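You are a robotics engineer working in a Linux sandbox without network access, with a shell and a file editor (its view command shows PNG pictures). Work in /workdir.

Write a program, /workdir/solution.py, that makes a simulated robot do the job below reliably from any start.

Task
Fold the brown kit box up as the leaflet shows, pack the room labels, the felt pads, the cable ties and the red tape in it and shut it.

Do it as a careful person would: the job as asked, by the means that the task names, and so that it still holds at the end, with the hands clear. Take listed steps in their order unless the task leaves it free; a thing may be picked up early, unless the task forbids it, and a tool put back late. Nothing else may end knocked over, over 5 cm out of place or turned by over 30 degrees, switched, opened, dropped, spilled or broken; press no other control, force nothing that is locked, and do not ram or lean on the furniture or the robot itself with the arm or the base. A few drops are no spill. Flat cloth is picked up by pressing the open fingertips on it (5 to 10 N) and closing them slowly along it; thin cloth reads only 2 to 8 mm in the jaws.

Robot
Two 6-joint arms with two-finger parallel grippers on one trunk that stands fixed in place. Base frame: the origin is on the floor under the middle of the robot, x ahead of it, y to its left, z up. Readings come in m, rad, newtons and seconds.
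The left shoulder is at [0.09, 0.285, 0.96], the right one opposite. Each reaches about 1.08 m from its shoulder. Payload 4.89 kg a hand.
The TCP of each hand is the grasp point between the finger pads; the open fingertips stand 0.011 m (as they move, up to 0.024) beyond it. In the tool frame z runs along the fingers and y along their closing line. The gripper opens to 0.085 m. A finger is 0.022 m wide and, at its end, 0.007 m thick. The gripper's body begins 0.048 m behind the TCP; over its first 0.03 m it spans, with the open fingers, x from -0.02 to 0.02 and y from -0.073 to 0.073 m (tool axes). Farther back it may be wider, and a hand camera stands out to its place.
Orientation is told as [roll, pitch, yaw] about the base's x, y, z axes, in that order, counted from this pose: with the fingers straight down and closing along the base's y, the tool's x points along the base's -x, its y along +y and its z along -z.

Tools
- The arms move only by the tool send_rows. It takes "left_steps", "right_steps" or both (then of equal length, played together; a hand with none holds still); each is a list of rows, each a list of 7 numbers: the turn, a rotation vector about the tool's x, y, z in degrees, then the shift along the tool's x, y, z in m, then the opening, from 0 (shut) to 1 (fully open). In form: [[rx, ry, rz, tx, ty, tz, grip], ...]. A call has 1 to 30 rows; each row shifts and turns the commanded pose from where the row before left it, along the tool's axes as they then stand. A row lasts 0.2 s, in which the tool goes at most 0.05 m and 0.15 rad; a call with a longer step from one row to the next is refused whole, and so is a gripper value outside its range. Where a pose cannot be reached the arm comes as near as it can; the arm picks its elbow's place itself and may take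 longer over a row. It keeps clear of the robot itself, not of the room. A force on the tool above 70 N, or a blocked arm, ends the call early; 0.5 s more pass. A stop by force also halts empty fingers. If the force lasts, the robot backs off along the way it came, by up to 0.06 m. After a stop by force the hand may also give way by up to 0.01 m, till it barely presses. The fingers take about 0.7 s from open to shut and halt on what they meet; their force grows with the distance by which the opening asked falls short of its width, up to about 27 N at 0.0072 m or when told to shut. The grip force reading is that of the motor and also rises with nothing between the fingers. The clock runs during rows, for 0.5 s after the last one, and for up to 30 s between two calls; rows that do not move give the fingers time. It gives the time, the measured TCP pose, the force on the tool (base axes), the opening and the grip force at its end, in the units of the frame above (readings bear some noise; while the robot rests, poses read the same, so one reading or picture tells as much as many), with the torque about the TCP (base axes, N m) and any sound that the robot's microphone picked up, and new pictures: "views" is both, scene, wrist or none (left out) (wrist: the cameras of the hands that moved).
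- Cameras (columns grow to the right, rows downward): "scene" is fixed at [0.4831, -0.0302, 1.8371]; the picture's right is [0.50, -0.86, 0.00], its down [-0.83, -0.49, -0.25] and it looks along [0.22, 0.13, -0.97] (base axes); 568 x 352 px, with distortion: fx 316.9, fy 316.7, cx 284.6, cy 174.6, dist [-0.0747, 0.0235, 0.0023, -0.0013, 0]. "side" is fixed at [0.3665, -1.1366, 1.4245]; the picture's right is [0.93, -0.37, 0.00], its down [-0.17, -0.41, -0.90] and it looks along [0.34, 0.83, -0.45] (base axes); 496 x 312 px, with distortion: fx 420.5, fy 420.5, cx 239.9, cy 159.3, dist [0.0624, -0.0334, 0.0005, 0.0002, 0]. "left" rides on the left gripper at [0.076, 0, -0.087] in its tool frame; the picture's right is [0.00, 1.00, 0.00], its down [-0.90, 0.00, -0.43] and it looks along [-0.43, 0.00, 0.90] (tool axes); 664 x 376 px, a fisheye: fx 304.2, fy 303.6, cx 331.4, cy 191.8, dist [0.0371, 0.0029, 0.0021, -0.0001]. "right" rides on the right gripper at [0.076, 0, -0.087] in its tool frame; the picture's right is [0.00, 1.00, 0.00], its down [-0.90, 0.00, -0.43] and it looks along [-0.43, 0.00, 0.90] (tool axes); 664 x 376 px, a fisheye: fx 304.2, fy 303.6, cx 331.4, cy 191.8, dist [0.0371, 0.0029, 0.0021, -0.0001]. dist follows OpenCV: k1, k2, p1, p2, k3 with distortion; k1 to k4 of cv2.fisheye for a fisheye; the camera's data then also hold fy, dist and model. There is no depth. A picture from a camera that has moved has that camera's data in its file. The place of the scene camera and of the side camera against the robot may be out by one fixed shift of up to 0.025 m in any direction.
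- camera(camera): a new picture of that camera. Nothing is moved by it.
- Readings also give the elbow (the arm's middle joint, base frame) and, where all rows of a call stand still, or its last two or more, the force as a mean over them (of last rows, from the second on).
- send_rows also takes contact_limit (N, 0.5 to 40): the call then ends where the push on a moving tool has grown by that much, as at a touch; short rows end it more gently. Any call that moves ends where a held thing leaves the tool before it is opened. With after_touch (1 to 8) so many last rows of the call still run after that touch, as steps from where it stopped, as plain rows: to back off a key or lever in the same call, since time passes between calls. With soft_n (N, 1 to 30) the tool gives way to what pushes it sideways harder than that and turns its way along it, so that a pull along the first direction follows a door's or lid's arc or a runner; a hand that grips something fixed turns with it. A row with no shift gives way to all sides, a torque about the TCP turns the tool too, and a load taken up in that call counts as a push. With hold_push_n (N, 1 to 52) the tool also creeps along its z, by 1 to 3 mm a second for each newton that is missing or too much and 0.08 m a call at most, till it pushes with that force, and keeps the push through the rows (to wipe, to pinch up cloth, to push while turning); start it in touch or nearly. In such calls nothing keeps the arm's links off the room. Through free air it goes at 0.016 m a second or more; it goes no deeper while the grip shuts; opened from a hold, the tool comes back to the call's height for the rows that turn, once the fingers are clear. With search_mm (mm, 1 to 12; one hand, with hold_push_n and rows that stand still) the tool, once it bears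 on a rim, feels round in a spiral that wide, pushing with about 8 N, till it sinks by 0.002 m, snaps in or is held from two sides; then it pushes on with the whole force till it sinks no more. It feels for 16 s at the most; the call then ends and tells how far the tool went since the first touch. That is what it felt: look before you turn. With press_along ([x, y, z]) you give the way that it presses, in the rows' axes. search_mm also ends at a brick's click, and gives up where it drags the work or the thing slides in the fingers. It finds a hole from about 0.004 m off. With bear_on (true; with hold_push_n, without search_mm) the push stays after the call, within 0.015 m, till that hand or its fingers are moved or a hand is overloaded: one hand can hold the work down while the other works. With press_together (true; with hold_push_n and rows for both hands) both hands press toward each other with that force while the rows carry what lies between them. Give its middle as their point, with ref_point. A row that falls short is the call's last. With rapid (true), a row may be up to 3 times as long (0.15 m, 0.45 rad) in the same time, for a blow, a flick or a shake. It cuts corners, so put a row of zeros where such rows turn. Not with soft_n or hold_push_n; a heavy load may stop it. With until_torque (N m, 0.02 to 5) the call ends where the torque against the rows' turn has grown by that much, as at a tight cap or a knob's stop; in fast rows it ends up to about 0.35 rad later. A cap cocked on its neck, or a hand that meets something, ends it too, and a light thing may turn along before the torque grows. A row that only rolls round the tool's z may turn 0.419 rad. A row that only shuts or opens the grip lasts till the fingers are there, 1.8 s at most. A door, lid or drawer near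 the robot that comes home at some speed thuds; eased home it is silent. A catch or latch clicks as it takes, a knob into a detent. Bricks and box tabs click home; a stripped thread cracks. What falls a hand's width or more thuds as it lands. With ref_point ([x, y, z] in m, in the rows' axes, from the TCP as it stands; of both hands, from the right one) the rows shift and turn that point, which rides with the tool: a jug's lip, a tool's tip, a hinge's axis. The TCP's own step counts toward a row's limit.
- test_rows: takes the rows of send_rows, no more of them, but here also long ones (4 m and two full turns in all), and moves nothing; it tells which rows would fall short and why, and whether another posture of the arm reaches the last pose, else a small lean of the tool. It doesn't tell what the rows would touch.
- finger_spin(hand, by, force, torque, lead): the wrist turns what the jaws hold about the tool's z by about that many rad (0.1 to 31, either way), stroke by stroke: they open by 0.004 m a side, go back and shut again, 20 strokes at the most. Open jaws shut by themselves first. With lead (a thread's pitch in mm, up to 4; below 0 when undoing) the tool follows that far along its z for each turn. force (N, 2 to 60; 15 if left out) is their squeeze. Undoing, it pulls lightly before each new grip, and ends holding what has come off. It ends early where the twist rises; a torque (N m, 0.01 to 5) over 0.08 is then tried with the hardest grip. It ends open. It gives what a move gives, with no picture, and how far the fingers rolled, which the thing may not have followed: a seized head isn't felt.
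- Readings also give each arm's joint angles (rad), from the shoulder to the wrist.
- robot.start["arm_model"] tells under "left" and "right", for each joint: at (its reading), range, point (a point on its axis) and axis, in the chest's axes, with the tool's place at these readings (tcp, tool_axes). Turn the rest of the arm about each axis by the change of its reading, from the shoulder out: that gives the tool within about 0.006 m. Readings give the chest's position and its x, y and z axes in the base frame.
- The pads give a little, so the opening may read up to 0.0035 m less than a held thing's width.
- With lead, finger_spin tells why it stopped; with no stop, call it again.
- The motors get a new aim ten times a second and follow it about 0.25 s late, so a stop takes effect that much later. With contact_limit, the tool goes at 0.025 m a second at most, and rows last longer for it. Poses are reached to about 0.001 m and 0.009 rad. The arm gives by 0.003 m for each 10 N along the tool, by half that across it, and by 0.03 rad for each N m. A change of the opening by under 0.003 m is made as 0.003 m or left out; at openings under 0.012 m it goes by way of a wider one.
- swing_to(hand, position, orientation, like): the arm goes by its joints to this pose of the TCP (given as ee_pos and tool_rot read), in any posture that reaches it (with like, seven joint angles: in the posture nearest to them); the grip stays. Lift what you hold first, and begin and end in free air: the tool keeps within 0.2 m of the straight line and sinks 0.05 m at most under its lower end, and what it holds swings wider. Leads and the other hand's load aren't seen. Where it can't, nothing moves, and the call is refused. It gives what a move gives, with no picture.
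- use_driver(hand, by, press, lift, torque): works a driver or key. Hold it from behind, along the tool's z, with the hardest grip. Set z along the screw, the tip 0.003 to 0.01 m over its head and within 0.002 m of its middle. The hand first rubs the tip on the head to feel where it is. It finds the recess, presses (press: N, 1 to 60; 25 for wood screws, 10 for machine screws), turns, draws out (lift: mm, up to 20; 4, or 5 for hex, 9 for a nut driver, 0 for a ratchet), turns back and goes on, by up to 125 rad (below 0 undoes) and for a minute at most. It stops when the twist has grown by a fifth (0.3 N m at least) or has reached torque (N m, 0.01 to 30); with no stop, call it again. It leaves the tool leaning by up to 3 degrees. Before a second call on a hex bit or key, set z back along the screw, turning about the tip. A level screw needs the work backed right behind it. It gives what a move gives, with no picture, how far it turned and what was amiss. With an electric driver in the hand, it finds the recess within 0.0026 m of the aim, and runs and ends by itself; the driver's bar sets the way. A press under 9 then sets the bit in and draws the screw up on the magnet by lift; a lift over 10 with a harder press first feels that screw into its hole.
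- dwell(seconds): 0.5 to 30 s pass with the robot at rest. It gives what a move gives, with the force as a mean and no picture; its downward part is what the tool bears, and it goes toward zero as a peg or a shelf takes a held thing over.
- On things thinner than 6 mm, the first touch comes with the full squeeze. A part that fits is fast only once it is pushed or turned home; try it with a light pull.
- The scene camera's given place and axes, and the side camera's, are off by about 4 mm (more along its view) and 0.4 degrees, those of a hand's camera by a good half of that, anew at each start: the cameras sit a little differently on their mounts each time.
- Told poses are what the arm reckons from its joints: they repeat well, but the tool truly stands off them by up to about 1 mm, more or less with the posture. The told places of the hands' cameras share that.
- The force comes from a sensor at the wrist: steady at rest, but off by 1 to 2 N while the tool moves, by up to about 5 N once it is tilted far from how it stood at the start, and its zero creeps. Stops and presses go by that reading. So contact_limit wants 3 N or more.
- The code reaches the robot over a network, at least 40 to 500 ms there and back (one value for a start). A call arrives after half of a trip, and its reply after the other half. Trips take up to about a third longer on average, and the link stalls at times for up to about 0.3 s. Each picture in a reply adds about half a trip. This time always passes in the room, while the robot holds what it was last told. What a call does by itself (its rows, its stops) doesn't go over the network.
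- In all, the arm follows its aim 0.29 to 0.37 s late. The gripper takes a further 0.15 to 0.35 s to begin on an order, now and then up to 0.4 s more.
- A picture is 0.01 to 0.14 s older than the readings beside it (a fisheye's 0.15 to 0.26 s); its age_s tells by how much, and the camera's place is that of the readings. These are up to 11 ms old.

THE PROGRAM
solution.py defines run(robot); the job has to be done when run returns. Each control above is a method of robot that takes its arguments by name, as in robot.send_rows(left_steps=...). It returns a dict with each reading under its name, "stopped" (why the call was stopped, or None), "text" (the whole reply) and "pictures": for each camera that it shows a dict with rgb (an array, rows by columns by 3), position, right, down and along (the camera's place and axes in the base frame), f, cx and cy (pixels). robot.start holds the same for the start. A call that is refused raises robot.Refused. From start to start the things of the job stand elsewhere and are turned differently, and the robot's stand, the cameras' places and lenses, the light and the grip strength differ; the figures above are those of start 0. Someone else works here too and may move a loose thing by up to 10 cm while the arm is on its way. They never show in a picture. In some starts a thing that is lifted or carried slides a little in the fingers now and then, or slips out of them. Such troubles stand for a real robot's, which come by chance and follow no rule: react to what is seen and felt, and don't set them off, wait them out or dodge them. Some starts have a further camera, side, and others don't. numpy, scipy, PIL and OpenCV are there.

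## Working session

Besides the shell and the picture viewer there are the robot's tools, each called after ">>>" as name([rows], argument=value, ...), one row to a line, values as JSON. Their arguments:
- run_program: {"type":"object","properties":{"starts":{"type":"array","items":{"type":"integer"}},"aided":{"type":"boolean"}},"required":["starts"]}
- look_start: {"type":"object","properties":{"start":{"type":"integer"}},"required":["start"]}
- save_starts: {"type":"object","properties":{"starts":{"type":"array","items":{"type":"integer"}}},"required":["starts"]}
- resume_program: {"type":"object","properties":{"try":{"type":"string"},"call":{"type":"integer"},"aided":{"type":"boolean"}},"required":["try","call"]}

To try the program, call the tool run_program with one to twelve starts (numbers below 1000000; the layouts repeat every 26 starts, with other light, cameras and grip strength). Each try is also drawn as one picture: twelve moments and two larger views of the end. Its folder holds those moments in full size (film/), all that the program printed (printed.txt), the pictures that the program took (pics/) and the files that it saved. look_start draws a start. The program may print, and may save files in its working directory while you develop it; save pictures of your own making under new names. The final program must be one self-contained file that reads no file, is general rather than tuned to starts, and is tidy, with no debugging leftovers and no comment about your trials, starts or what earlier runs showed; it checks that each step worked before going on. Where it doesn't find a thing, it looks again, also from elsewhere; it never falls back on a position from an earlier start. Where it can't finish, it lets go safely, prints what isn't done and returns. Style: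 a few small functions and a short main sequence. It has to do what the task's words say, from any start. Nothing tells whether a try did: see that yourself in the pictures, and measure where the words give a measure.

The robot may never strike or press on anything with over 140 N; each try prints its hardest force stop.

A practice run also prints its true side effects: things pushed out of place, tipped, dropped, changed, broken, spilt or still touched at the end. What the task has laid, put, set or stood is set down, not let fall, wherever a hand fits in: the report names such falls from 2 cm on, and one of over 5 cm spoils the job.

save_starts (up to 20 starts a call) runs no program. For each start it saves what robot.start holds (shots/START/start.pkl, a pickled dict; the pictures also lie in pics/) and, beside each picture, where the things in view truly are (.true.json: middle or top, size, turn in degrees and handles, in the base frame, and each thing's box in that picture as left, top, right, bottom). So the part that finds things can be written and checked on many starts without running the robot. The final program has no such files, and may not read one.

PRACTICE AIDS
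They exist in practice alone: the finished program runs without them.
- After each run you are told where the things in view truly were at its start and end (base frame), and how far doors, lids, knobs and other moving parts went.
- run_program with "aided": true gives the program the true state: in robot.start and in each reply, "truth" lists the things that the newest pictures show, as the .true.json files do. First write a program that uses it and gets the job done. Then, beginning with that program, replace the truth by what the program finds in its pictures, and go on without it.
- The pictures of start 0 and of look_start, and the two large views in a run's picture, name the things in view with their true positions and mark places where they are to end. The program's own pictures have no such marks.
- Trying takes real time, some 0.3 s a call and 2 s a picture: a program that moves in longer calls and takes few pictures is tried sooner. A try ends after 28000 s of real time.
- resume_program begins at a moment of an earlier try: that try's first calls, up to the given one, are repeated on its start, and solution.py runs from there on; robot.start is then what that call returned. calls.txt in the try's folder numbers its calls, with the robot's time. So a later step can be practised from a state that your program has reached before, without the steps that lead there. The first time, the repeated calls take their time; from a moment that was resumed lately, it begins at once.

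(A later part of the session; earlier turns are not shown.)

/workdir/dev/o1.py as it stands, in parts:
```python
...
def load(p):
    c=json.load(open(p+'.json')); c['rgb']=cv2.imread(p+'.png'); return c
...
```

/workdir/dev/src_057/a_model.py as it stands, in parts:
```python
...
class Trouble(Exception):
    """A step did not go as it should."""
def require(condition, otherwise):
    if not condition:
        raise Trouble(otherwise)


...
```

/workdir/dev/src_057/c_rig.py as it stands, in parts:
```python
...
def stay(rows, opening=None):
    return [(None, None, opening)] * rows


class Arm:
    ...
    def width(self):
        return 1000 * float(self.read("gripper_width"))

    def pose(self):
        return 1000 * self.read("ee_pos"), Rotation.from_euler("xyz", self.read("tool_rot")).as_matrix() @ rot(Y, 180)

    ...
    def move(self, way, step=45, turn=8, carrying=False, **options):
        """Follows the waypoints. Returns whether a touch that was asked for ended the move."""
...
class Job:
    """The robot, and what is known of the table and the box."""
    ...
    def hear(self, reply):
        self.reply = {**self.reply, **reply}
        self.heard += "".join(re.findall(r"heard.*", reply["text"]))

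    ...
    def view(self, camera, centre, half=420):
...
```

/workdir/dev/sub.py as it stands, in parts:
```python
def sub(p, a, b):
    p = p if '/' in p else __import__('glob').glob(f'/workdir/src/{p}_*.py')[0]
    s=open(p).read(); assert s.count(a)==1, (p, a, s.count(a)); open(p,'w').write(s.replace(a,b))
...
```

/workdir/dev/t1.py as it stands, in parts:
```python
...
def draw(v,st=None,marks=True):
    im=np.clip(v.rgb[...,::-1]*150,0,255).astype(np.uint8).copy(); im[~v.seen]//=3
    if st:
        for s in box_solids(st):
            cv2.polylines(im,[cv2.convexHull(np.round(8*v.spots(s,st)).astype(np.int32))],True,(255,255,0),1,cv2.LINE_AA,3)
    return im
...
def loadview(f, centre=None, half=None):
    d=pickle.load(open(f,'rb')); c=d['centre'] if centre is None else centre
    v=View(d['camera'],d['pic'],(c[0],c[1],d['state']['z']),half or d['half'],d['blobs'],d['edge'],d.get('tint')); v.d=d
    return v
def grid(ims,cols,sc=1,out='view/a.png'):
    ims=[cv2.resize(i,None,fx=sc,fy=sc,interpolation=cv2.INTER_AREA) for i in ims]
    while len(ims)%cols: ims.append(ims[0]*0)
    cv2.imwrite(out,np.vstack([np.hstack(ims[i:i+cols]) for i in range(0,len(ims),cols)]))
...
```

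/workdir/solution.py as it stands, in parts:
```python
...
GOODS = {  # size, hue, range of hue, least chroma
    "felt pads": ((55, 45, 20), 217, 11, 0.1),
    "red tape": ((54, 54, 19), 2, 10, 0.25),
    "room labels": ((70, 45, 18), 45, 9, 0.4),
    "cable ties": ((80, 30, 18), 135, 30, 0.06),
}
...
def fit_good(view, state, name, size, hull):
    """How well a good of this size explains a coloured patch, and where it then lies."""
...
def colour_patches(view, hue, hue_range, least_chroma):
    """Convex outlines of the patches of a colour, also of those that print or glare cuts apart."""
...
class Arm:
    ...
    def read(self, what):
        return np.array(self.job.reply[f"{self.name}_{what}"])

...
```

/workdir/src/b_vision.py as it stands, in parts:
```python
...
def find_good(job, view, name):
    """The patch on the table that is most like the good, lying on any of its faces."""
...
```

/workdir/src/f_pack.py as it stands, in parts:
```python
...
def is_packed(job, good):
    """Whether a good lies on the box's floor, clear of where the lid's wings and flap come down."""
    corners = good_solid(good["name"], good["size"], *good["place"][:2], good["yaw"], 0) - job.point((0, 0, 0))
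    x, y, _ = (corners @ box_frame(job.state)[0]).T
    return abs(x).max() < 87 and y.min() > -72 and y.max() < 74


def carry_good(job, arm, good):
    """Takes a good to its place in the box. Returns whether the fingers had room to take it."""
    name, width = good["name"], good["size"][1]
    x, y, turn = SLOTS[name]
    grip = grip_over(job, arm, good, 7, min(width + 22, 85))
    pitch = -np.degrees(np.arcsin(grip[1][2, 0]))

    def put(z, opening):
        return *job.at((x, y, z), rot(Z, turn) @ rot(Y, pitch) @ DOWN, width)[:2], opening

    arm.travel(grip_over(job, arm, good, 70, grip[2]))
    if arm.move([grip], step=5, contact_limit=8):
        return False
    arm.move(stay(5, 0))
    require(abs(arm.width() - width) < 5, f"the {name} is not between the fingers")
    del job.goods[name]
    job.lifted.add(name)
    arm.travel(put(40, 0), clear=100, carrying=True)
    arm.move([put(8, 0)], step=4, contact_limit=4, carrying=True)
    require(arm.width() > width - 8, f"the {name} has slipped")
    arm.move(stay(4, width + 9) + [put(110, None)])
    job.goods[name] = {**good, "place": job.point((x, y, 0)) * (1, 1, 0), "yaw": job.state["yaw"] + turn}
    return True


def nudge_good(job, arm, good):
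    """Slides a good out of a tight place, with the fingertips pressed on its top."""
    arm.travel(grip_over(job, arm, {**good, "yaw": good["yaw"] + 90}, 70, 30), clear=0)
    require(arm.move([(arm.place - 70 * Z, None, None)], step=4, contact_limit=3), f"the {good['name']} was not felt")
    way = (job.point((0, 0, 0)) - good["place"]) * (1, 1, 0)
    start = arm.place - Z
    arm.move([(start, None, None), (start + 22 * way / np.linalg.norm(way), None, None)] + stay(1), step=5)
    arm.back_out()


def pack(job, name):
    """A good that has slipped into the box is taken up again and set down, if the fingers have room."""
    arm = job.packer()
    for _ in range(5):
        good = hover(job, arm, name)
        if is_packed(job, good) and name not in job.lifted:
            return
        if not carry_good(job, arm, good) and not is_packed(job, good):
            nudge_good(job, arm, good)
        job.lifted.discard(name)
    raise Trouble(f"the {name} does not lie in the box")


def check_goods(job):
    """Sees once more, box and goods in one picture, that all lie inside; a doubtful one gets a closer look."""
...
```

View /tmp/m322.png

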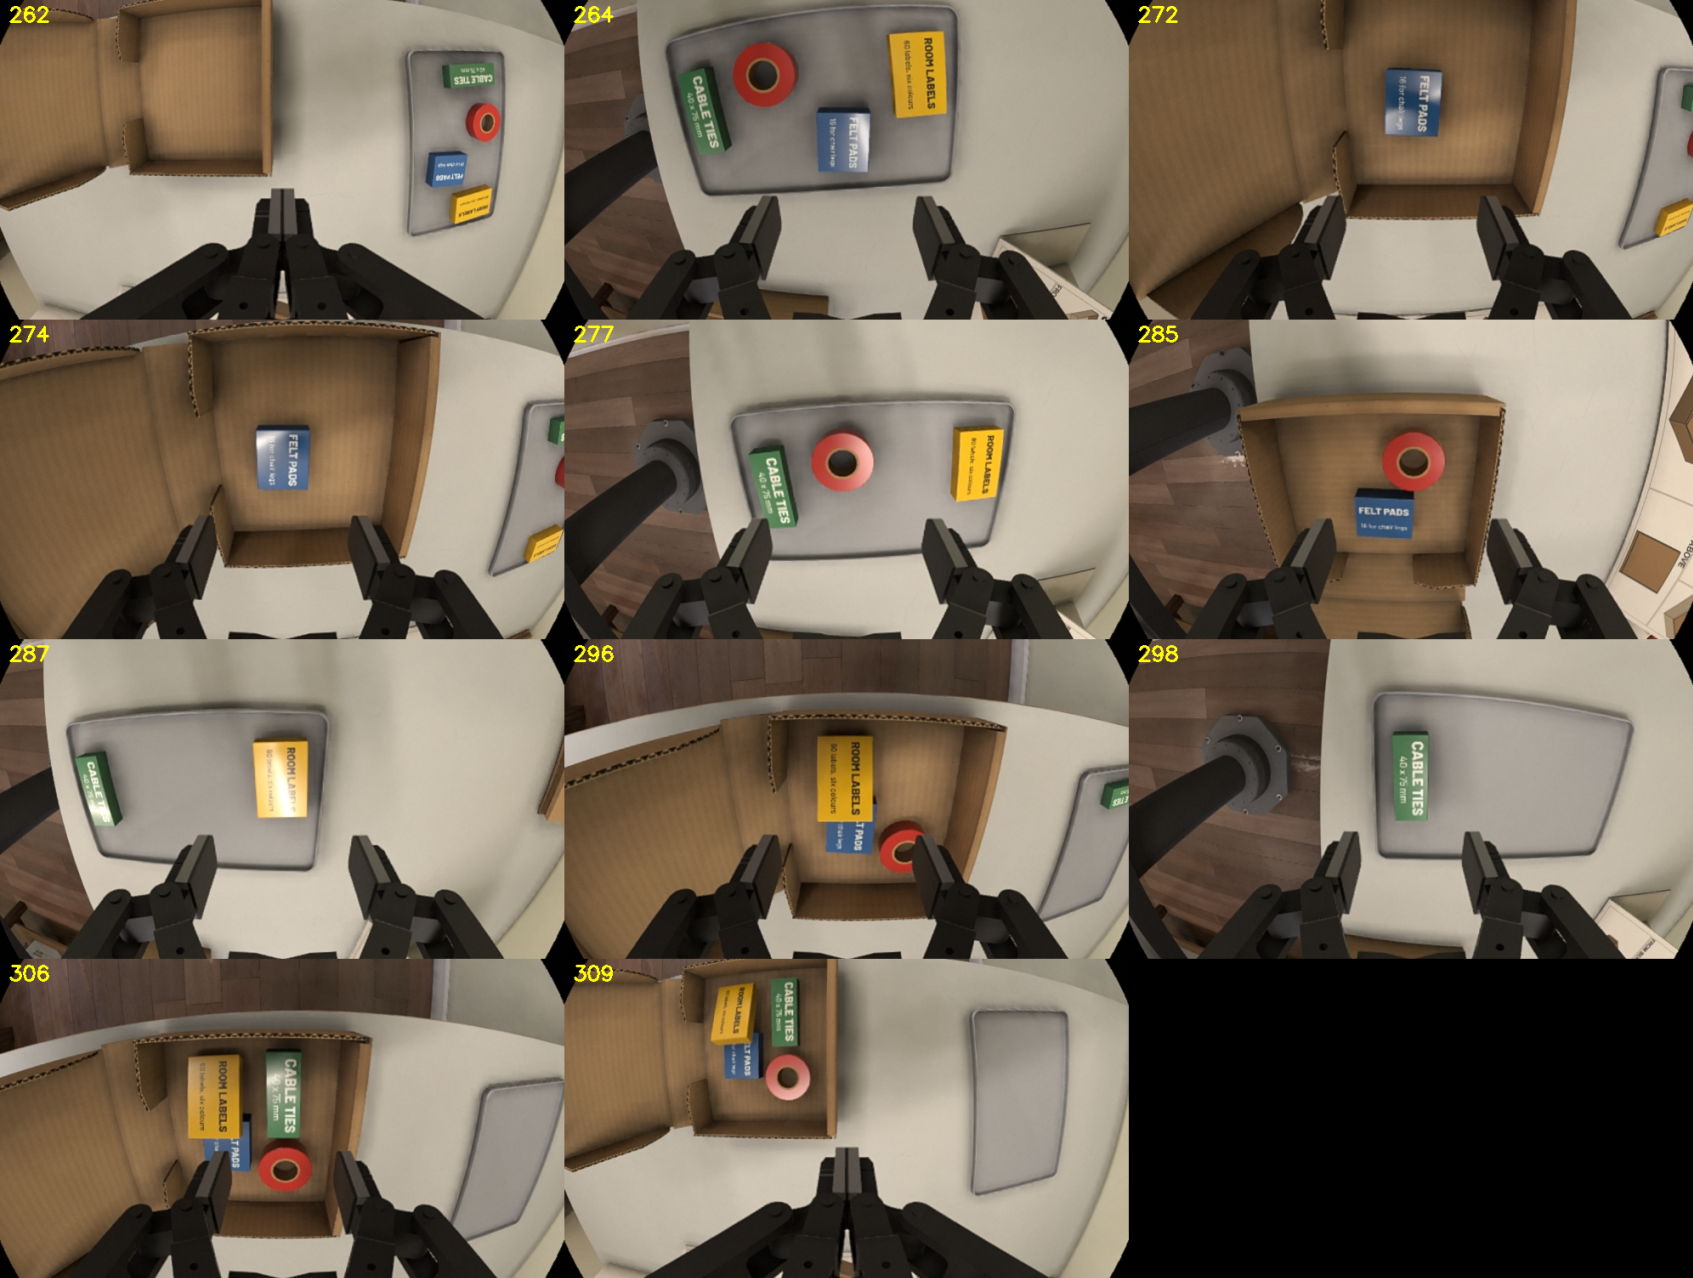

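```bash
cd /workdir && cat runs/066_start4033/printed.txt; ls runs/066_start4033/pics | grep png | tail -22; cat runs/066_start323/printed.txt; ls dev; cat dev/mk; cat dev/res.py; cat dev/r1.py
```

```text
pack room labels: the room labels is not between the fingers
The box is folded, packed and shut.
241_right.png
250_right.png
259_right.png
277_right.png
285_right.png
293_right.png
299_right.png
310_right.png
312_right.png
325_right.png
327_right.png
336_right.png
338_right.png
347_right.png
350_right.png
357_right.png
359_right.png
367_right.png
369_right.png
378_right.png
380_right.png
418_left.png
roll front wall: the tabs are not in their slots
The box is folded, packed and shut.
arms.py
cam.py
clean_048.py
clean_059.py
clean_065.py
e1.py
e10.py
e11.py
e12.py
e13.py
e14.py
e2.py
e3.py
e4.py
e5.py
e6.py
e7.py
e8.py
e9.py
gstat.py
gtest.py
hook.py
lg
lib0.py
lib1.py
lib2.py
lib3.py
ls.py
mk
mock.py
mont.py
mv
o1.py
o2.py
r1.py
replay.py
res.py
show.py
sm
src_048
src_055
src_056
src_057
sub.py
t1.py
t40.py
t41.py
t42.py
t43.py
t44.py
t45.py
t46.py
t47.py
t48.py
t49.py
x1.py
#!/bin/bash
cd /workdir; cat src/[a-z]_*.py dev/hook.py "$@" > solution.py; python3 -c "import ast;ast.parse(open('solution.py').read())"

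# ---- resume harness
def restore(robot, run_dir, call, at=None):
    import glob
    lay = int(run_dir.split('start')[1].split('_')[0]) % 26
    if 'arm_model' not in robot.start:
        robot.start['arm_model'] = pickle.load(open(f'/workdir/shots/{lay}/start.pkl','rb'))['arm_model']
    robot.start.setdefault('pictures', {}); job = Job(robot); job.fixed_cameras = ['scene']; job.hear(robot.start)
    d = pickle.load(open(f'/workdir/runs/{run_dir}/job{call:03d}.pkl','rb'))
    for k, v in d.items():
        if k != 'arms': setattr(job, k, v)
    job.stance = ASKEW if d.get('stance') else SQUARE
    for a in (job.left, job.right):
        p, ax, o, pr, a.unloaded = d['arms'][a.name]
        if pr is not None or at is None: a.place, a.axes, a.opening, a.pressing = p, ax, o, pr
    NC[0] = at or call
    return job
def snap(job, *cams):
    for c in cams:
        try: job.hear(job.robot.camera(camera=c))
        except job.robot.Refused: pass
def run(robot):
    robot.start['arm_model'] = pickle.load(open(f'/workdir/shots/25/start.pkl','rb'))['arm_model']
    robot.start.setdefault('pictures', {}); job = Job(robot); job.hear(robot.start)
    arm = job.left
    def pr(t): print(t, arm.pose()[0], arm.force(), job.right.force(), job.right.pose()[0], job.right.width(), job.reply['stopped'])
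    r = job.right; r.opening = 0
    r.move([(r.place - 2 * Z, None, None)] + stay(2)); pr('down')
    try: r.move(stay(4, 55) + [(r.place + 100 * Z, None, None)])
    except Trouble as t: print(t)
    pr('up')
```

```bash
cd /workdir && python3 - <<'E'
import cv2, numpy as np
names=['338','347','350','357','359','367']
ims=[]
for n in names:
    im=cv2.imread(f'runs/066_start4033/pics/{n}_right.png')
    cv2.putText(im,n,(10,25),0,0.8,(0,255,255),2)
    ims.append(im)
rows=[np.hstack(ims[i:i+3]) for i in range(0,6,3)]
cv2.imwrite('/tmp/m.png',cv2.resize(np.vstack(rows),None,fx=0.8,fy=0.8,interpolation=cv2.INTER_AREA))
E
cat dev/hook.py; cat dev/gtest.py | head -60; cat dev/mock.py | head -90
```

```text
# ---- development hooks
import pickle
np.set_printoptions(precision=1, suppress=True, linewidth=200)
def log(*a):
    with open('log.txt','a') as f: print(*a, file=f)
TRUTH = {}; NV=[0]
_hear = Job.hear
def hear(self, reply):
    _hear(self, reply)
    for t in reply.get('truth') or []: TRUTH[t['name'].replace('brown kit box ','').replace('lid wing','wing').replace('lid flap','flap')] = t
    if reply['stopped'] and 'as much as was asked' not in reply['stopped']: log('   !!', 'c%d' % NC[0], reply['stopped'][:60])
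    if 'out of reach' in reply['text']: log('   !! reach', 'c%d' % NC[0], reply['text'][:900].replace('\n', ' | '), reply.get('left_joint angles'), reply.get('right_joint angles'), reply['left_ee_pos'], reply['right_ee_pos'])
Job.hear = hear
_view = Job.view
def view(self, camera, centre, half=420):
    v = _view(self, camera, centre, half)
    NV[0] += 1
    pickle.dump(dict(camera=camera, pic=self.reply['pictures'][camera], centre=centre, half=half, blobs=self.left.blobs()+self.right.blobs(), state=dict(self.state), edge=self.edge, tint=self.tints[camera], truth=dict(TRUTH), clock=self.reply['clock']), open('v%03d.pkl' % NV[0],'wb'))
    return v
Job.view = view
def sh(k): return ''.join(w[0] for w in k.split()).upper() if k not in ('lid','flap') else k.upper()
import sys
MOCK = False
def flog(*a):
    with open('moves.txt','a') as f: print(*a, file=f)
def caller():
    f = sys._getframe(2); out = []
    while f and len(out) < 2:
        if f.f_code.co_name not in ('move','travel','dbg_move','back_out','dbg_look'): out.append('%s:%d' % (f.f_code.co_name, f.f_lineno))
        f = f.f_back
    return '<'.join(out)
def tang(): return ' '.join('%s=%.0f' % (sh(k), t['now']) for k, t in TRUTH.items() if abs(t.get('now', 0)) > 1.5)
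_move = Arm.move
def dbg_move(self, *a, **k):
    try: return _move(self, *a, **k)
    finally:
        t = TRUTH.get('brown kit box', {})
        flog('c%d t%.0f' % (NC[0], self.job.reply['clock']), self.name[0], caller(), 'e', np.round(self.pose()[0]-self.place).astype(int), 'F', self.force(), 'w%.1f' % self.width(), 'g%.0f' % self.read('finger_force'), ('H%.0f' % self.job.other(self).force()[2]) if self.job.other(self).pressing is not None else '', 'K%d' % self.job.heard.count('click'), t.get('centre'), t.get('yaw'), t.get('tilt'), tang())
Arm.move = dbg_move
NC = [0]; _hear2 = Job.hear
def hear2(self, reply):
    NC[0] += 1; _hear2(self, reply)
Job.hear = hear2
_locate = locate
def locate(job, view, scan=()):
    ok = _locate(job, view, scan); s = job.state; t = TRUTH.get('brown kit box')
    if t and not MOCK:
        off = ' '.join('%s=%.0f/%.0f' % (sh(k), s.get(k,0), TRUTH[k]['now']) for k in PANELS if k in TRUTH and (k in scan or abs(s.get(k,0)-TRUTH[k]['now']) > 5))
        log('  v%d' % NV[0], view.camera[0], '' if ok else 'LOST', 'err', np.array([s['x']-1000*t['centre'][0], s['y']-1000*t['centre'][1], wrap(s['yaw']-t['yaw'])]), off)
    else: log('  v%d' % NV[0], view.camera[0], '' if ok else 'LOST', '%.0f %.0f %.1f' % (s['x'], s['y'], s['yaw']), ' '.join('%s=%.0f' % (sh(k), s[k]) for k in scan))
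    return ok
_attempt = attempt
def attempt(job, step, *details, **k):
    def wrapped(job, *d):
        log('c%d t%.0f' % (NC[0], job.reply['clock']), step.__name__, *d)
        try: return step(job, *d)
        except Exception as e:
            log('  TROUBLE c%d' % NC[0], repr(e)[:150]); raise
        finally: pickle.dump(dict(state=job.state, table=job.table, stance=job.stance is ASKEW, edge=job.edge, goods=job.goods, tints=job.tints, set_folds=job.set_folds, lifted=job.lifted, heard=job.heard, arms={a.name: (a.place, a.axes, a.opening, a.pressing, a.unloaded) for a in (job.left, job.right)}), open('job%03d.pkl' % NC[0], 'wb'))
    wrapped.__name__ = step.__name__
    return _attempt(job, wrapped, *details, **k)

_hover = hover
def hover(job, arm, name):
    g = _hover(job, arm, name); t = TRUTH.get(name)
    e = (g['place'][:2] - 1000*np.array(t['centre'][:2]), wrap(g['yaw']-t['yaw'],180), t.get('tilt')) if t and not MOCK else ''
    log('  v%d' % NV[0], name, g['size'], 'fit %.2f' % g['fit'], 'box', (g['place']-job.point((0,0,0))) @ box_frame(job.state)[0][:, :2], *e)
    return g
exec(open('dev/t1.py').read())
from multiprocessing import Pool
def one(f):
    dd=pickle.load(open(f,'rb')); out=[]
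    if not dd['truth'] or dd['clock']<600 and dd['camera']!='scene' or not dd['edge'] and dd['camera']!='scene': return out
    view=loadview(f); s=dict(view.d['state'])
    t=view.d['truth']['brown kit box']; s.update(x=1000*t['centre'][0],y=1000*t['centre'][1])
    for nm in GOODS:
        t=view.d['truth'].get(nm)
        if not t: continue
        p=1000*np.array(t['centre']); g=find_good(view,s,nm)
        own=dd['half']==220 and np.linalg.norm(p[:2]-np.array(dd['centre'][:2]))<15
        e=None if g is None else np.linalg.norm(g['place'][:2]-p[:2])
        out.append((f,dd['camera'],nm,own,e,g and g['fit'],g and g['size'],g and g['place']))
    return out
fs=sorted(f for a in sys.argv[1:] for f in glob.glob('runs/%s*/v*.pkl'%a))
with Pool(4) as P: R=sum(P.map(one,fs),[])
own=[r for r in R if r[3]]
print(len(R),len(own),'own: worst',max(r[4] or 0 for r in own),'least fit',min(r[5] or 0 for r in own))
for r in R:
    if r[3] and (r[4] is None or r[4]>4 or r[5]<0.8) or r[4] is not None and r[4]>40 or r[1]=='scene' and r[4] is None: print(r)
"""Kinematic stand-in for the robot: row limits, reach, joint ranges, crude pictures drawn from the program's belief."""
import sys, os, pickle, json, glob, numpy as np, cv2
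from scipy.spatial.transform import Rotation as Rot
import arms; GAP = {}
k = int(sys.argv[1]); os.makedirs('/tmp/mock', exist_ok=True)
G = {'__name__': 'sol'}; exec(compile(open('/workdir/solution.py').read(), 'solution.py', 'exec'), G)
os.chdir('/tmp/mock'); open('log.txt','w')
start = pickle.load(open(f'/workdir/shots/{k}/start.pkl','rb')); T = {}
for f in glob.glob(f'/workdir/shots/{k}/pics/*.true.json'):
    for t in json.load(open(f))['things']: T[t['name']] = t
R0 = np.diag([-1.,1,-1]); JOB = []
_i = G['Job'].__init__
def init(self, robot): _i(self, robot); JOB.append(self)
G['Job'].__init__ = init
def fkj(m, q):
    R, t, ax, pt = np.eye(3), np.zeros(3), [], []
    for i in (0,1,3,4,5,6):
        a, p = np.array(m['axis'][i]), np.array(m['point'][i]); ax.append(R@a); pt.append(t+R@p)
        Q = G['rot'](a, np.degrees(q[len(ax)-1]-m['at'][i])); t = t+R@(p-Q@p); R = R@Q
    p = t+R@m['tcp']
    return p+[0,0,0.96], R@np.array(m['tool_axes']).T, np.array([[*np.cross(a,p-c),*a] for a,c in zip(ax,pt)]).T
def ik(m, q, p, R):
    lo, hi = np.array([m['range'][i] for i in (0,1,3,4,5,6)]).T
    for it in range(25):
        P, Q, J = fkj(m, q); e = np.r_[p-P, Rot.from_matrix(R@Q.T).as_rotvec()]
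        if np.abs(e).max() < 2e-4: break
        q = np.clip(q+np.linalg.solve(J.T@J+1e-5*np.eye(6), J.T@e).clip(-.3,.3), lo, hi)
    return q, np.abs(e).max()
def where():
    f = sys._getframe(); out = []
    while f:
        if f.f_code.co_filename == 'solution.py': out.append('%s:%d' % (f.f_code.co_name, f.f_lineno))
        f = f.f_back
    return '<'.join(out[:4])
class Robot:
    class Refused(Exception): pass
    def __init__(s):
        s.start = dict(start, truth=list(T.values())); s.t = 0; s.calls = 0; s.pics = 0; s.warned = set()
        s.p = {h: np.array(start[h+'_ee_pos']) for h in ('left','right')}; s.R = {h: Rot.from_euler('xyz', start[h+'_tool_rot']).as_matrix()@R0 for h in s.p}
        s.w = {h: 0.085 for h in s.p}; s.q = {h: np.array(start['arm_model'][h]['at'])[[0,1,3,4,5,6]] for h in s.p}
    def warn(s, what, more):
        key = (what, where())
        if key not in s.warned: s.warned.add(key); print('  WARN', what, more, where())
    def reply(s, stopped=None):
        r = dict(stopped=stopped, text='heard: click, click', clock=s.t)
        for h in s.p:
            r.update({h+'_ee_pos': s.p[h].tolist(), h+'_tool_rot': Rot.from_matrix(s.R[h]@R0.T).as_euler('xyz').tolist(), h+'_force': [0.,0,0], h+'_moment': [0.,0,0], h+'_gripper_width': s.w[h]})
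        return r
    def send_rows(s, views=None, contact_limit=None, **kw):
        s.calls += 1
        for h in s.p:
            rows = kw.get(h+'_steps') or []
            assert len(rows) <= 30
            for r in rows:
                assert np.linalg.norm(r[:3]) <= np.degrees(.15) and np.linalg.norm(r[3:6]) <= .05 and 0 <= r[6] <= 1, r
                s.p[h] = s.p[h]+s.R[h]@r[3:6]; s.R[h] = s.R[h]@Rot.from_rotvec(r[:3], degrees=True).as_matrix(); s.w[h] = r[6]*.085; s.t += .2
                s.q[h], e = ik(start['arm_model'][h], s.q[h], s.p[h], s.R[h])
                if e > 2e-3: s.warn('unreachable '+h, (np.round(s.p[h],3), np.round(s.q[h],2)))
                elif s.q[h][2] < 0.25 or abs(s.q[h][5]) > 2.9 or abs(np.sin(s.q[h][4])) < .25: s.warn('near limit '+h, np.round(s.q[h],2))
                s.apart()
                if contact_limit and s.p[h][2]+s.R[h][2,2]*G['tip_length'](1000*s.w[h])/1000 < .7435: return s.reply('as much as was asked')
        s.t += .7
        return s.reply()
    def balls(s, h):
        w = s.w[h]*500; b = [(0,0,-55,25),(0,0,-100,40),(84,-20,-98,19),(84,20,-98,19),(0,0,-160,42),(0,0,-200,45),(0,0,-242,60)]
        for e in (1,-1): b += [(0,e*(w+3),15,8),(0,e*(w+5),-5,11),(0,e*(w+10),-25,16),(0,e*min(w+42,56),-58,18)]
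        b = np.array(b, float); return s.p[h]*1000+b[:,:3]@s.R[h].T, b[:,3]
    def apart(s):
        (a, ra), (b, rb) = s.balls('left'), s.balls('right')
        d = (np.linalg.norm(a[:,None]-b[None], axis=2)-ra[:,None]-rb[None]).min()
        if d < 8: s.warn('hands close', round(d))
        if os.environ.get('GAPS'):
            g = arms.gaps(start['arm_model'], s.q['left'], s.q['right'])[0]
            if g[0] < 140: GAP[where()] = min(GAP.get(where(), (999,)), (*g, round(s.p['left'][2]*1000-740)))
    def dwell(s, seconds):
        assert .5 <= seconds <= 30; s.t += seconds; return s.reply()
    def camera(s, camera):
        s.pics += 1; job = JOB[0]
        if camera == 'scene' and s.pics <= 2: return dict(stopped=None, text='', clock=s.t, pictures={camera: start['pictures'][camera]})
        pic = dict(start['pictures'][camera])
        if camera in s.p:
            R = s.R[camera]; pic.update(position=s.p[camera]+R@[.076,0,-.087], right=R@[0,1,0], down=R@[-.903,0,-.4296], along=R@[-.4296,0,.903])
        im = np.zeros(pic['rgb'].shape, np.uint8)+np.uint8([60,40,30])
        def fill(P, col):
            P = np.array(P, float); P = np.vstack([np.linspace(a,b,12) for a in P for b in P]); uv, z = G['project'](pic, P)
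            if (z > 10).sum() > 3: cv2.fillConvexPoly(im, cv2.convexHull(np.round(uv[z>10]*8).astype(np.int32)), col, cv2.LINE_AA, 3)
        th, D = (-45, 600) if k in (3,24) else (0, float(os.environ.get('EDGE', 630))); Q = G['rot']([0,0,1], th)
        for d in range(0,600,100):
            for e in range(-700,600,100): fill([Q@(D+d+a,e+b,740) for a in (0,101) for b in (0,101)], (150,150,150))
        for sol in G['box_solids'](dict(job.state, z=740)): fill(sol, (160,120,80))
```

View /tmp/m.png

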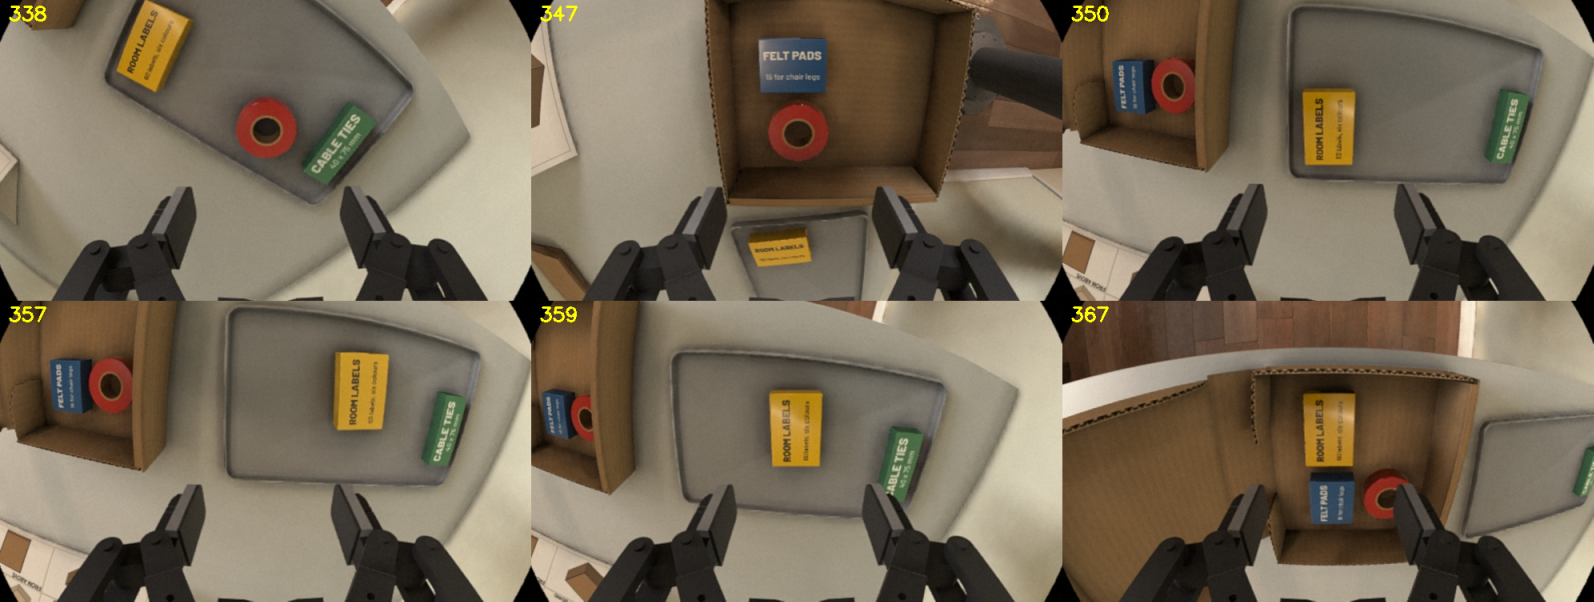

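```bash
cd /workdir && sed -n 215,260p runs/066_start322/calls.txt | tr '\n' ';'; echo; head -3 runs/066_start322/calls.txt; grep -n "def carry_good" -r src; ls src; cat dev/sub.py; cat dev/t1.py
```

```text
215 655.2 s camera;216 660.3 s send_rows;217 660.5 s camera;218 663.0 s send_rows;219 666.3 s send_rows;220 668.7 s send_rows;221 673.1 s send_rows;222 675.4 s send_rows;223 678.0 s send_rows;224 680.2 s send_rows;225 680.4 s camera;226 682.9 s send_rows;227 683.0 s camera;228 687.5 s send_rows;229 687.7 s camera;230 694.1 s send_rows;231 697.4 s send_rows;232 699.6 s send_rows;233 705.6 s send_rows;234 708.3 s send_rows;235 710.9 s send_rows;236 713.0 s send_rows;237 713.2 s camera;238 717.8 s send_rows;239 717.9 s camera;240 720.4 s send_rows;241 723.8 s send_rows;242 726.0 s send_rows;243 730.3 s send_rows;244 732.1 s send_rows;245 734.4 s send_rows;246 736.6 s send_rows;247 736.8 s camera;248 741.2 s send_rows;249 741.4 s camera;250 743.8 s send_rows;251 747.2 s send_rows;252 749.4 s send_rows;253 753.6 s send_rows;254 756.5 s send_rows;255 759.0 s send_rows;256 761.2 s send_rows;257 761.4 s camera;258 764.6 s send_rows;259 764.7 s camera;260 771.0 s send_rows;
1 0.2 s camera
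2 3.8 s send_rows
3 7.0 s send_rows
src/f_pack.py:200:def carry_good(job, arm, good):
a_model.py
b_vision.py
c_rig.py
d_find.py
e_fold.py
f_pack.py
g_main.py
def sub(p, a, b):
    p = p if '/' in p else __import__('glob').glob(f'/workdir/src/{p}_*.py')[0]
    s=open(p).read(); assert s.count(a)==1, (p, a, s.count(a)); open(p,'w').write(s.replace(a,b))
def between(p, a, b, new):
    p = p if '/' in p else __import__('glob').glob(f'/workdir/src/{p}_*.py')[0]
    s=open(p).read(); i=s.index(a); j=s.index(b, i) if b else len(s); open(p,'w').write(s[:i]+new+s[j:])
import sys,json,glob,pickle,time
exec(open('src/a_model.py').read()+open('src/b_vision.py').read())
def loadpic(f):
    c=json.load(open(f[:-4]+'.json')); c=dict(c); c['rgb']=cv2.imread(f)[...,::-1]; return c
def truth(k):
    T={}
    for f in glob.glob(f'/workdir/shots/{k}/pics/*.true.json'):
        for t in json.load(open(f))['things']: T[t['name']]=t
    return T
def draw(v,st=None,marks=True):
    im=np.clip(v.rgb[...,::-1]*150,0,255).astype(np.uint8).copy(); im[~v.seen]//=3
    if st:
        for s in box_solids(st):
            cv2.polylines(im,[cv2.convexHull(np.round(8*v.spots(s,st)).astype(np.int32))],True,(255,255,0),1,cv2.LINE_AA,3)
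    return im
def classes(v):
    im=np.zeros(v.seen.shape+(3,),np.uint8); im[v.card]=(0,140,255); im[v.ground]=(90,90,90); im[v.table]=(200,200,200); return im
np.set_printoptions(precision=1, suppress=True, linewidth=200)
def loadview(f, centre=None, half=None):
    d=pickle.load(open(f,'rb')); c=d['centre'] if centre is None else centre
    v=View(d['camera'],d['pic'],(c[0],c[1],d['state']['z']),half or d['half'],d['blobs'],d['edge'],d.get('tint')); v.d=d
    return v
def grid(ims,cols,sc=1,out='view/a.png'):
    ims=[cv2.resize(i,None,fx=sc,fy=sc,interpolation=cv2.INTER_AREA) for i in ims]
    while len(ims)%cols: ims.append(ims[0]*0)
    cv2.imwrite(out,np.vstack([np.hstack(ims[i:i+cols]) for i in range(0,len(ims),cols)]))
def tstate(v):
    T=v.d['truth']; t=T['brown kit box']; s=dict(v.d['state']); s.update(x=t['centre'][0]*1000,y=t['centre'][1]*1000,yaw=t['yaw'])
    s.update({k:T[k]['now'] for k in PANELS if k in T and 'now' in T[k]}); return s
def crop(im,v,st,x=230,y0=-170,y1=400):
    R=rot(Z,st['yaw']); P=np.array([[x,y0,0],[x,y1,0],[-x,y0,0]])@R.T+[st['x'],st['y'],0]
    M=cv2.getAffineTransform((P[:,:2]-v.corner).astype(np.float32),np.float32([[0,0],[y1-y0,0],[0,2*x]])[[0,1,2]]*[1,-1]+np.float32([0,2*x])) if 0 else cv2.getAffineTransform((P[:,:2]-v.corner).astype(np.float32),np.float32([[0,2*x],[y1-y0,2*x],[0,0]]))
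    return cv2.warpAffine(im,M,(y1-y0,2*x))
```

```bash
cd /workdir && cat > dev/r2.py <<'E'
def run(robot):
    robot.start['arm_model'] = pickle.load(open(f'/workdir/shots/{322%26}/start.pkl','rb'))['arm_model']
    robot.start.setdefault('pictures', {}); job = Job(robot); job.hear(robot.start)
    arm = job.left; job.state['z'] = 740.0
    def pr(t):
        job.view('left', arm.place, 220)
        g = TRUTH.get('felt pads', {})
        print(t, 'tcp', arm.pose()[0], 'w%.1f' % arm.width(), 'pads', g.get('centre'), g.get('yaw'), g.get('tilt'))
    pr('above')
    arm.move([(arm.place - 63 * Z, None, None)], step=5, contact_limit=8); pr('down')
    arm.move(stay(5, 0)); pr('shut')
    arm.move([(arm.place + 90 * Z, None, None)] + stay(3)); pr('lifted')
E
dev/mk dev/r2.py
```

```text
(no output)
```

>>> resume_program(try="066_start322", call=218, aided=true)

```text
start 322: the program ran to its end; ended at 672 s after 7 calls; force stops 0; side effects: sundry pads is still touched; picture: runs/067_start322/film.png
truly, at the start (base frame, m): brown kit box middle [0.83, -0.028, 0.741], turned 156.0 degrees; room labels middle [0.879, 0.352, 0.753], turned -80.0 degrees; brown kit box inside top [0.829, -0.03, 0.743], turned 156.0 degrees; felt pads middle [0.82, 0.288, 0.754], turned -88.0 degrees; cable ties middle [0.688, 0.312, 0.753], turned -81.0 degrees; red tape middle [0.751, 0.345, 0.753], turned -83.0 degrees; brown kit box right lid wing middle [0.634, -0.19, 0.741], turned to 0.0 degrees (shut 90.0, open 0.0); brown kit box right back ear middle [0.671, -0.081, 0.741], turned to 0.0 degrees (shut 90.0, open 0.0); brown kit box lid middle [0.739, -0.232, 0.741], turned to 0.0 degrees (shut 90.0, open 0.0); brown kit box back wall middle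 [0.783, -0.133, 0.741], turned to -0.0 degrees (shut 90.0, open 0.0); brown kit box lid flap middle [0.697, -0.328, 0.741], turned to 0.0 degrees (shut 90.0, open 0.0); brown kit box right side middle [0.716, 0.022, 0.741], turned to 0.0 degrees (shut 90.0, open 0.0); brown kit box left lid wing middle [0.841, -0.282, 0.741], turned to 0.0 degrees (shut 90.0, open 0.0); goods tray middle [0.788, 0.315, 0.746], turned -83.0 degrees; brown kit box left back ear middle [0.897, -0.181, 0.741], turned to 0.0 degrees (shut 90.0, open 0.0); brown kit box right front ear middle [0.762, 0.125, 0.741], turned to -0.0 degrees (shut 90.0, open 0.0)
truly, at the end (base frame, m): brown kit box middle [0.71, -0.04, 0.741], turned 179.0 degrees; room labels middle [0.879, 0.352, 0.753], turned -80.0 degrees; brown kit box inside top [0.71, -0.041, 0.743], turned 179.0 degrees; felt pads middle [0.82, 0.319, 0.844], turned -91.0 degrees; cable ties middle [0.688, 0.312, 0.753], turned -81.0 degrees; red tape middle [0.751, 0.345, 0.753], turned -83.0 degrees; goods tray middle [0.788, 0.315, 0.746], turned -83.0 degrees; brown kit box lid flap middle [0.706, -0.242, 0.938], turned to 57.6 degrees (shut 90.0, open 0.0); brown kit box right lid wing middle [0.616, -0.191, 0.862], turned to 91.0 degrees (shut 90.0, open 0.0); brown kit box left front ear middle [0.779, 0.043, 0.769], turned to 89.6 degrees (shut 90.0, open 0.0); brown kit box wall top middle [0.712, 0.044, 0.797], turned to 87.8 degrees (shut 90.0, open 0.0); brown kit box front wall middle [0.712, 0.047, 0.769], turned to 89.5 degrees (shut 90.0, open 0.0); brown kit box lid middle [0.707, -0.21, 0.848], turned to 16.8 degrees (shut 90.0, open 0.0); brown kit box inner wall middle [0.712, 0.04, 0.77], turned to 91.5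 degrees (shut 90.0, open 0.0); brown kit box right front ear middle [0.644, 0.045, 0.769], turned to 89.6 degrees (shut 90.0, open 0.0); brown kit box left side middle [0.807, -0.041, 0.769], turned to 89.2 degrees (shut 90.0, open 0.0)
truly, parts that move: brown kit box right lid wing turns from 90 (shut) to 0 (open) degrees: 0 at the start, 0 to 152.6 on the way, 91 at the end; brown kit box right back ear turns from 90 (shut) to 0 (open) degrees: 0 at the start, -27.9 to 146.7 on the way, 86.8 at the end; brown kit box lid turns from 90 (shut) to 0 (open) degrees: 0 at the start, -1.2 to 36.4 on the way, 16.8 at the end; brown kit box back wall turns from 90 (shut) to 0 (open) degrees: -0 at the start, -0.1 to 82.2 on the way, 41.7 at the end; brown kit box lid flap turns from 90 (shut) to 0 (open) degrees: 0 at the start, -1.8 to 105.8 on the way, 57.6 at the end; brown kit box right side turns from 90 (shut) to 0 (open) degrees: 0 at the start, 0 to 146.6 on the way, 89.2 at the end; brown kit box left lid wing turns from 90 (shut) to 0 (open) degrees: 0 at the start, 0 to 151.8 on the way, 90.5 at the end; brown kit box left back ear turns from 90 (shut) to 0 (open) degrees: 0 at the start, -25.2 to 146.6 on the way, 85.6 at the end
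above tcp [820.3 285.4 834.8] w66.5 pads [0.82, 0.288, 0.754] -88.0 0
down tcp [820.2 285.2 772.2] w66.5 pads [0.822, 0.319, 0.754] -89.0 0
shut tcp [820.2 285.2 772.2] w44.5 pads [0.82, 0.32, 0.754] -91.0 0
lifted tcp [820.  285.1 862. ] w44.5 pads [0.82, 0.319, 0.844] -91.0 0
```

```bash
cd /workdir && cp dev/clean_065.py solution.py && ls runs/067_start322 runs/067_start322/pics && python3 - <<'E'
exec(open('dev/t1.py').read())
ims=[];maps=[]
for f in sorted(glob.glob('runs/067_start322/v*.pkl')):
    d=pickle.load(open(f,'rb')); ims.append(d['pic']['rgb'][...,::-1].copy())
    v=loadview(f,half=220); m=draw(v)
    for h in colour_patches(v,*GOODS['felt pads'][1:]):
        cv2.polylines(m,[h.astype(np.int32)],True,(0,0,255),1)
        g=fit_good(v,d['state'],'felt pads',(55,45,20),h); print(f,g['fit'],g['place'],g['yaw'])
    maps.append(cv2.resize(m[120:320,120:320],(376,376)))
grid([np.hstack(p) for p in zip(ims,maps)],2,0.75,'/tmp/m.png')
E
```

```text
runs/067_start322:
calls.txt
film
film.png
moves.txt
pics
printed.txt
solution.py
v001.pkl
v002.pkl
v003.pkl
v004.pkl

runs/067_start322/pics:
267_left.json
267_left.png
269_left.json
269_left.png
271_left.json
271_left.png
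273_left.json
273_left.png
runs/067_start322/v001.pkl 0.945722580874006 [820.9 285.9   0. ] 92.27597520084483
runs/067_start322/v001.pkl 0.945722580874006 [820.9 285.9   0. ] 92.27597520084483
runs/067_start322/v001.pkl 0.945722580874006 [820.9 285.9   0. ] 92.27597520084483
runs/067_start322/v002.pkl 0.9093266450280527 [822.1 317.2   0. ] 91.59552231867809
runs/067_start322/v002.pkl 0.9093266450280527 [822.1 317.2   0. ] 91.59552231867809
runs/067_start322/v002.pkl 0.9093266450280527 [822.1 317.2   0. ] 91.59552231867809
runs/067_start322/v003.pkl 0.8770778607040841 [821.3 317.8   0. ] 90.05316011546157
runs/067_start322/v003.pkl 0.8770778607040841 [821.3 317.8   0. ] 90.05316011546157
runs/067_start322/v003.pkl 0.8770778607040841 [821.3 317.8   0. ] 90.05316011546157
```

View /tmp/m.png

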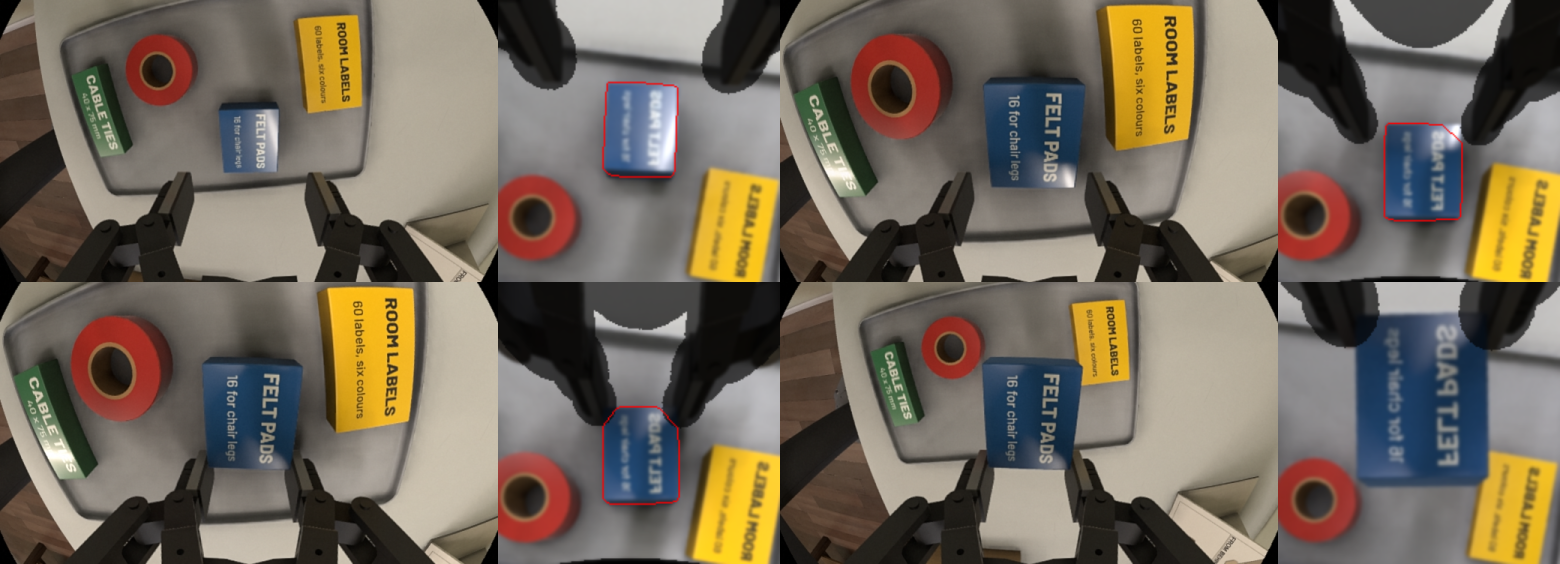

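```bash
cd /workdir && cp -r src dev/src_065 && python3 - <<'E'
import sys; sys.path.insert(0,'dev')
from sub import *
sub('f','''def carry_good(job, arm, good):''','''def has_moved(job, arm, good):
    """Whether a good now shows in another place. The less of it shows, the less exact that place is."""
    seen = find_good(job, job.view(arm.name, good["place"], 220), good["name"])
    return seen and np.linalg.norm(seen["place"] - good["place"]) > 8 + (1 - seen["fit"]) * good["size"][0] / 2


def carry_good(job, arm, good):''')
sub('f','''    if arm.move([grip], step=5, contact_limit=8):
        return False
''','''    blocked = arm.move([grip], step=5, contact_limit=8)
    require(not has_moved(job, arm, good), "moved since the last look")
    if blocked:
        return False
''')
sub('f','''f"the {name} is not between the fingers")
    del''','''"not between the fingers")
    del''')
sub('f','''f"the {name} has slipped")
    arm.move(stay(4, width + 9) + [put(110, None)])
''','''"slipped from the fingers")
    arm.move(stay(4, width + 9) + [put(110, None)])
    job.lifted.discard(name)
''')
sub('f','''            return
        if not carry_good(job, arm, good) and not is_packed(job, good):
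            nudge_good(job, arm, good)
        job.lifted.discard(name)
    raise Trouble(f"the {name} does not lie in the box")''','''            return
        job.lifted.discard(name)
        if not carry_good(job, arm, good) and not is_packed(job, good):
            nudge_good(job, arm, good)
    raise Trouble(f"{name} not in the box")''')
sub('f','''f"the {good['name']} was not felt")''','''"not felt under the fingertips")''')
E
cat > dev/h2.py <<'E'

_hm = has_moved
def has_moved(job, arm, good):
    r = _hm(job, arm, good); s = find_good(job, job.last_view, good['name']); t = TRUTH.get(good['name'])
    ax = arm.pose()[1][:, :2]
    log('  GRIP v%d' % NV[0], good['name'], bool(r), s and ('fit %.2f' % s['fit'], s['size'], (s['place'] - good['place']) @ ax), 'true', t and ((1000*np.array(t['centre']) - good['place']) * (1, 1, 0)) @ ax)
    return r
E
dev/mk dev/h2.py; diff dev/src_065/f_pack.py src/f_pack.py | head -70
```

```text
199a200,205
> def has_moved(job, arm, good):
>     """Whether a good now shows in another place. The less of it shows, the less exact that place is."""
>     seen = find_good(job, job.view(arm.name, good["place"], 220), good["name"])
>     return seen and np.linalg.norm(seen["place"] - good["place"]) > 8 + (1 - seen["fit"]) * good["size"][0] / 2
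> 
> 
211c217,219
<     if arm.move([grip], step=5, contact_limit=8):
---
>     blocked = arm.move([grip], step=5, contact_limit=8)
>     require(not has_moved(job, arm, good), "moved since the last look")
>     if blocked:
214c222
<     require(abs(arm.width() - width) < 5, f"the {name} is not between the fingers")
---
>     require(abs(arm.width() - width) < 5, "not between the fingers")
219c227
<     require(arm.width() > width - 8, f"the {name} has slipped")
---
>     require(arm.width() > width - 8, "slipped from the fingers")
220a229
>     job.lifted.discard(name)
228c237
<     require(arm.move([(arm.place - 70 * Z, None, None)], step=4, contact_limit=3), f"the {good['name']} was not felt")
---
>     require(arm.move([(arm.place - 70 * Z, None, None)], step=4, contact_limit=3), "not felt under the fingertips")
241a251
>         job.lifted.discard(name)
244,245c254
<         job.lifted.discard(name)
<     raise Trouble(f"the {name} does not lie in the box")
---
>     raise Trouble(f"{name} not in the box")
```

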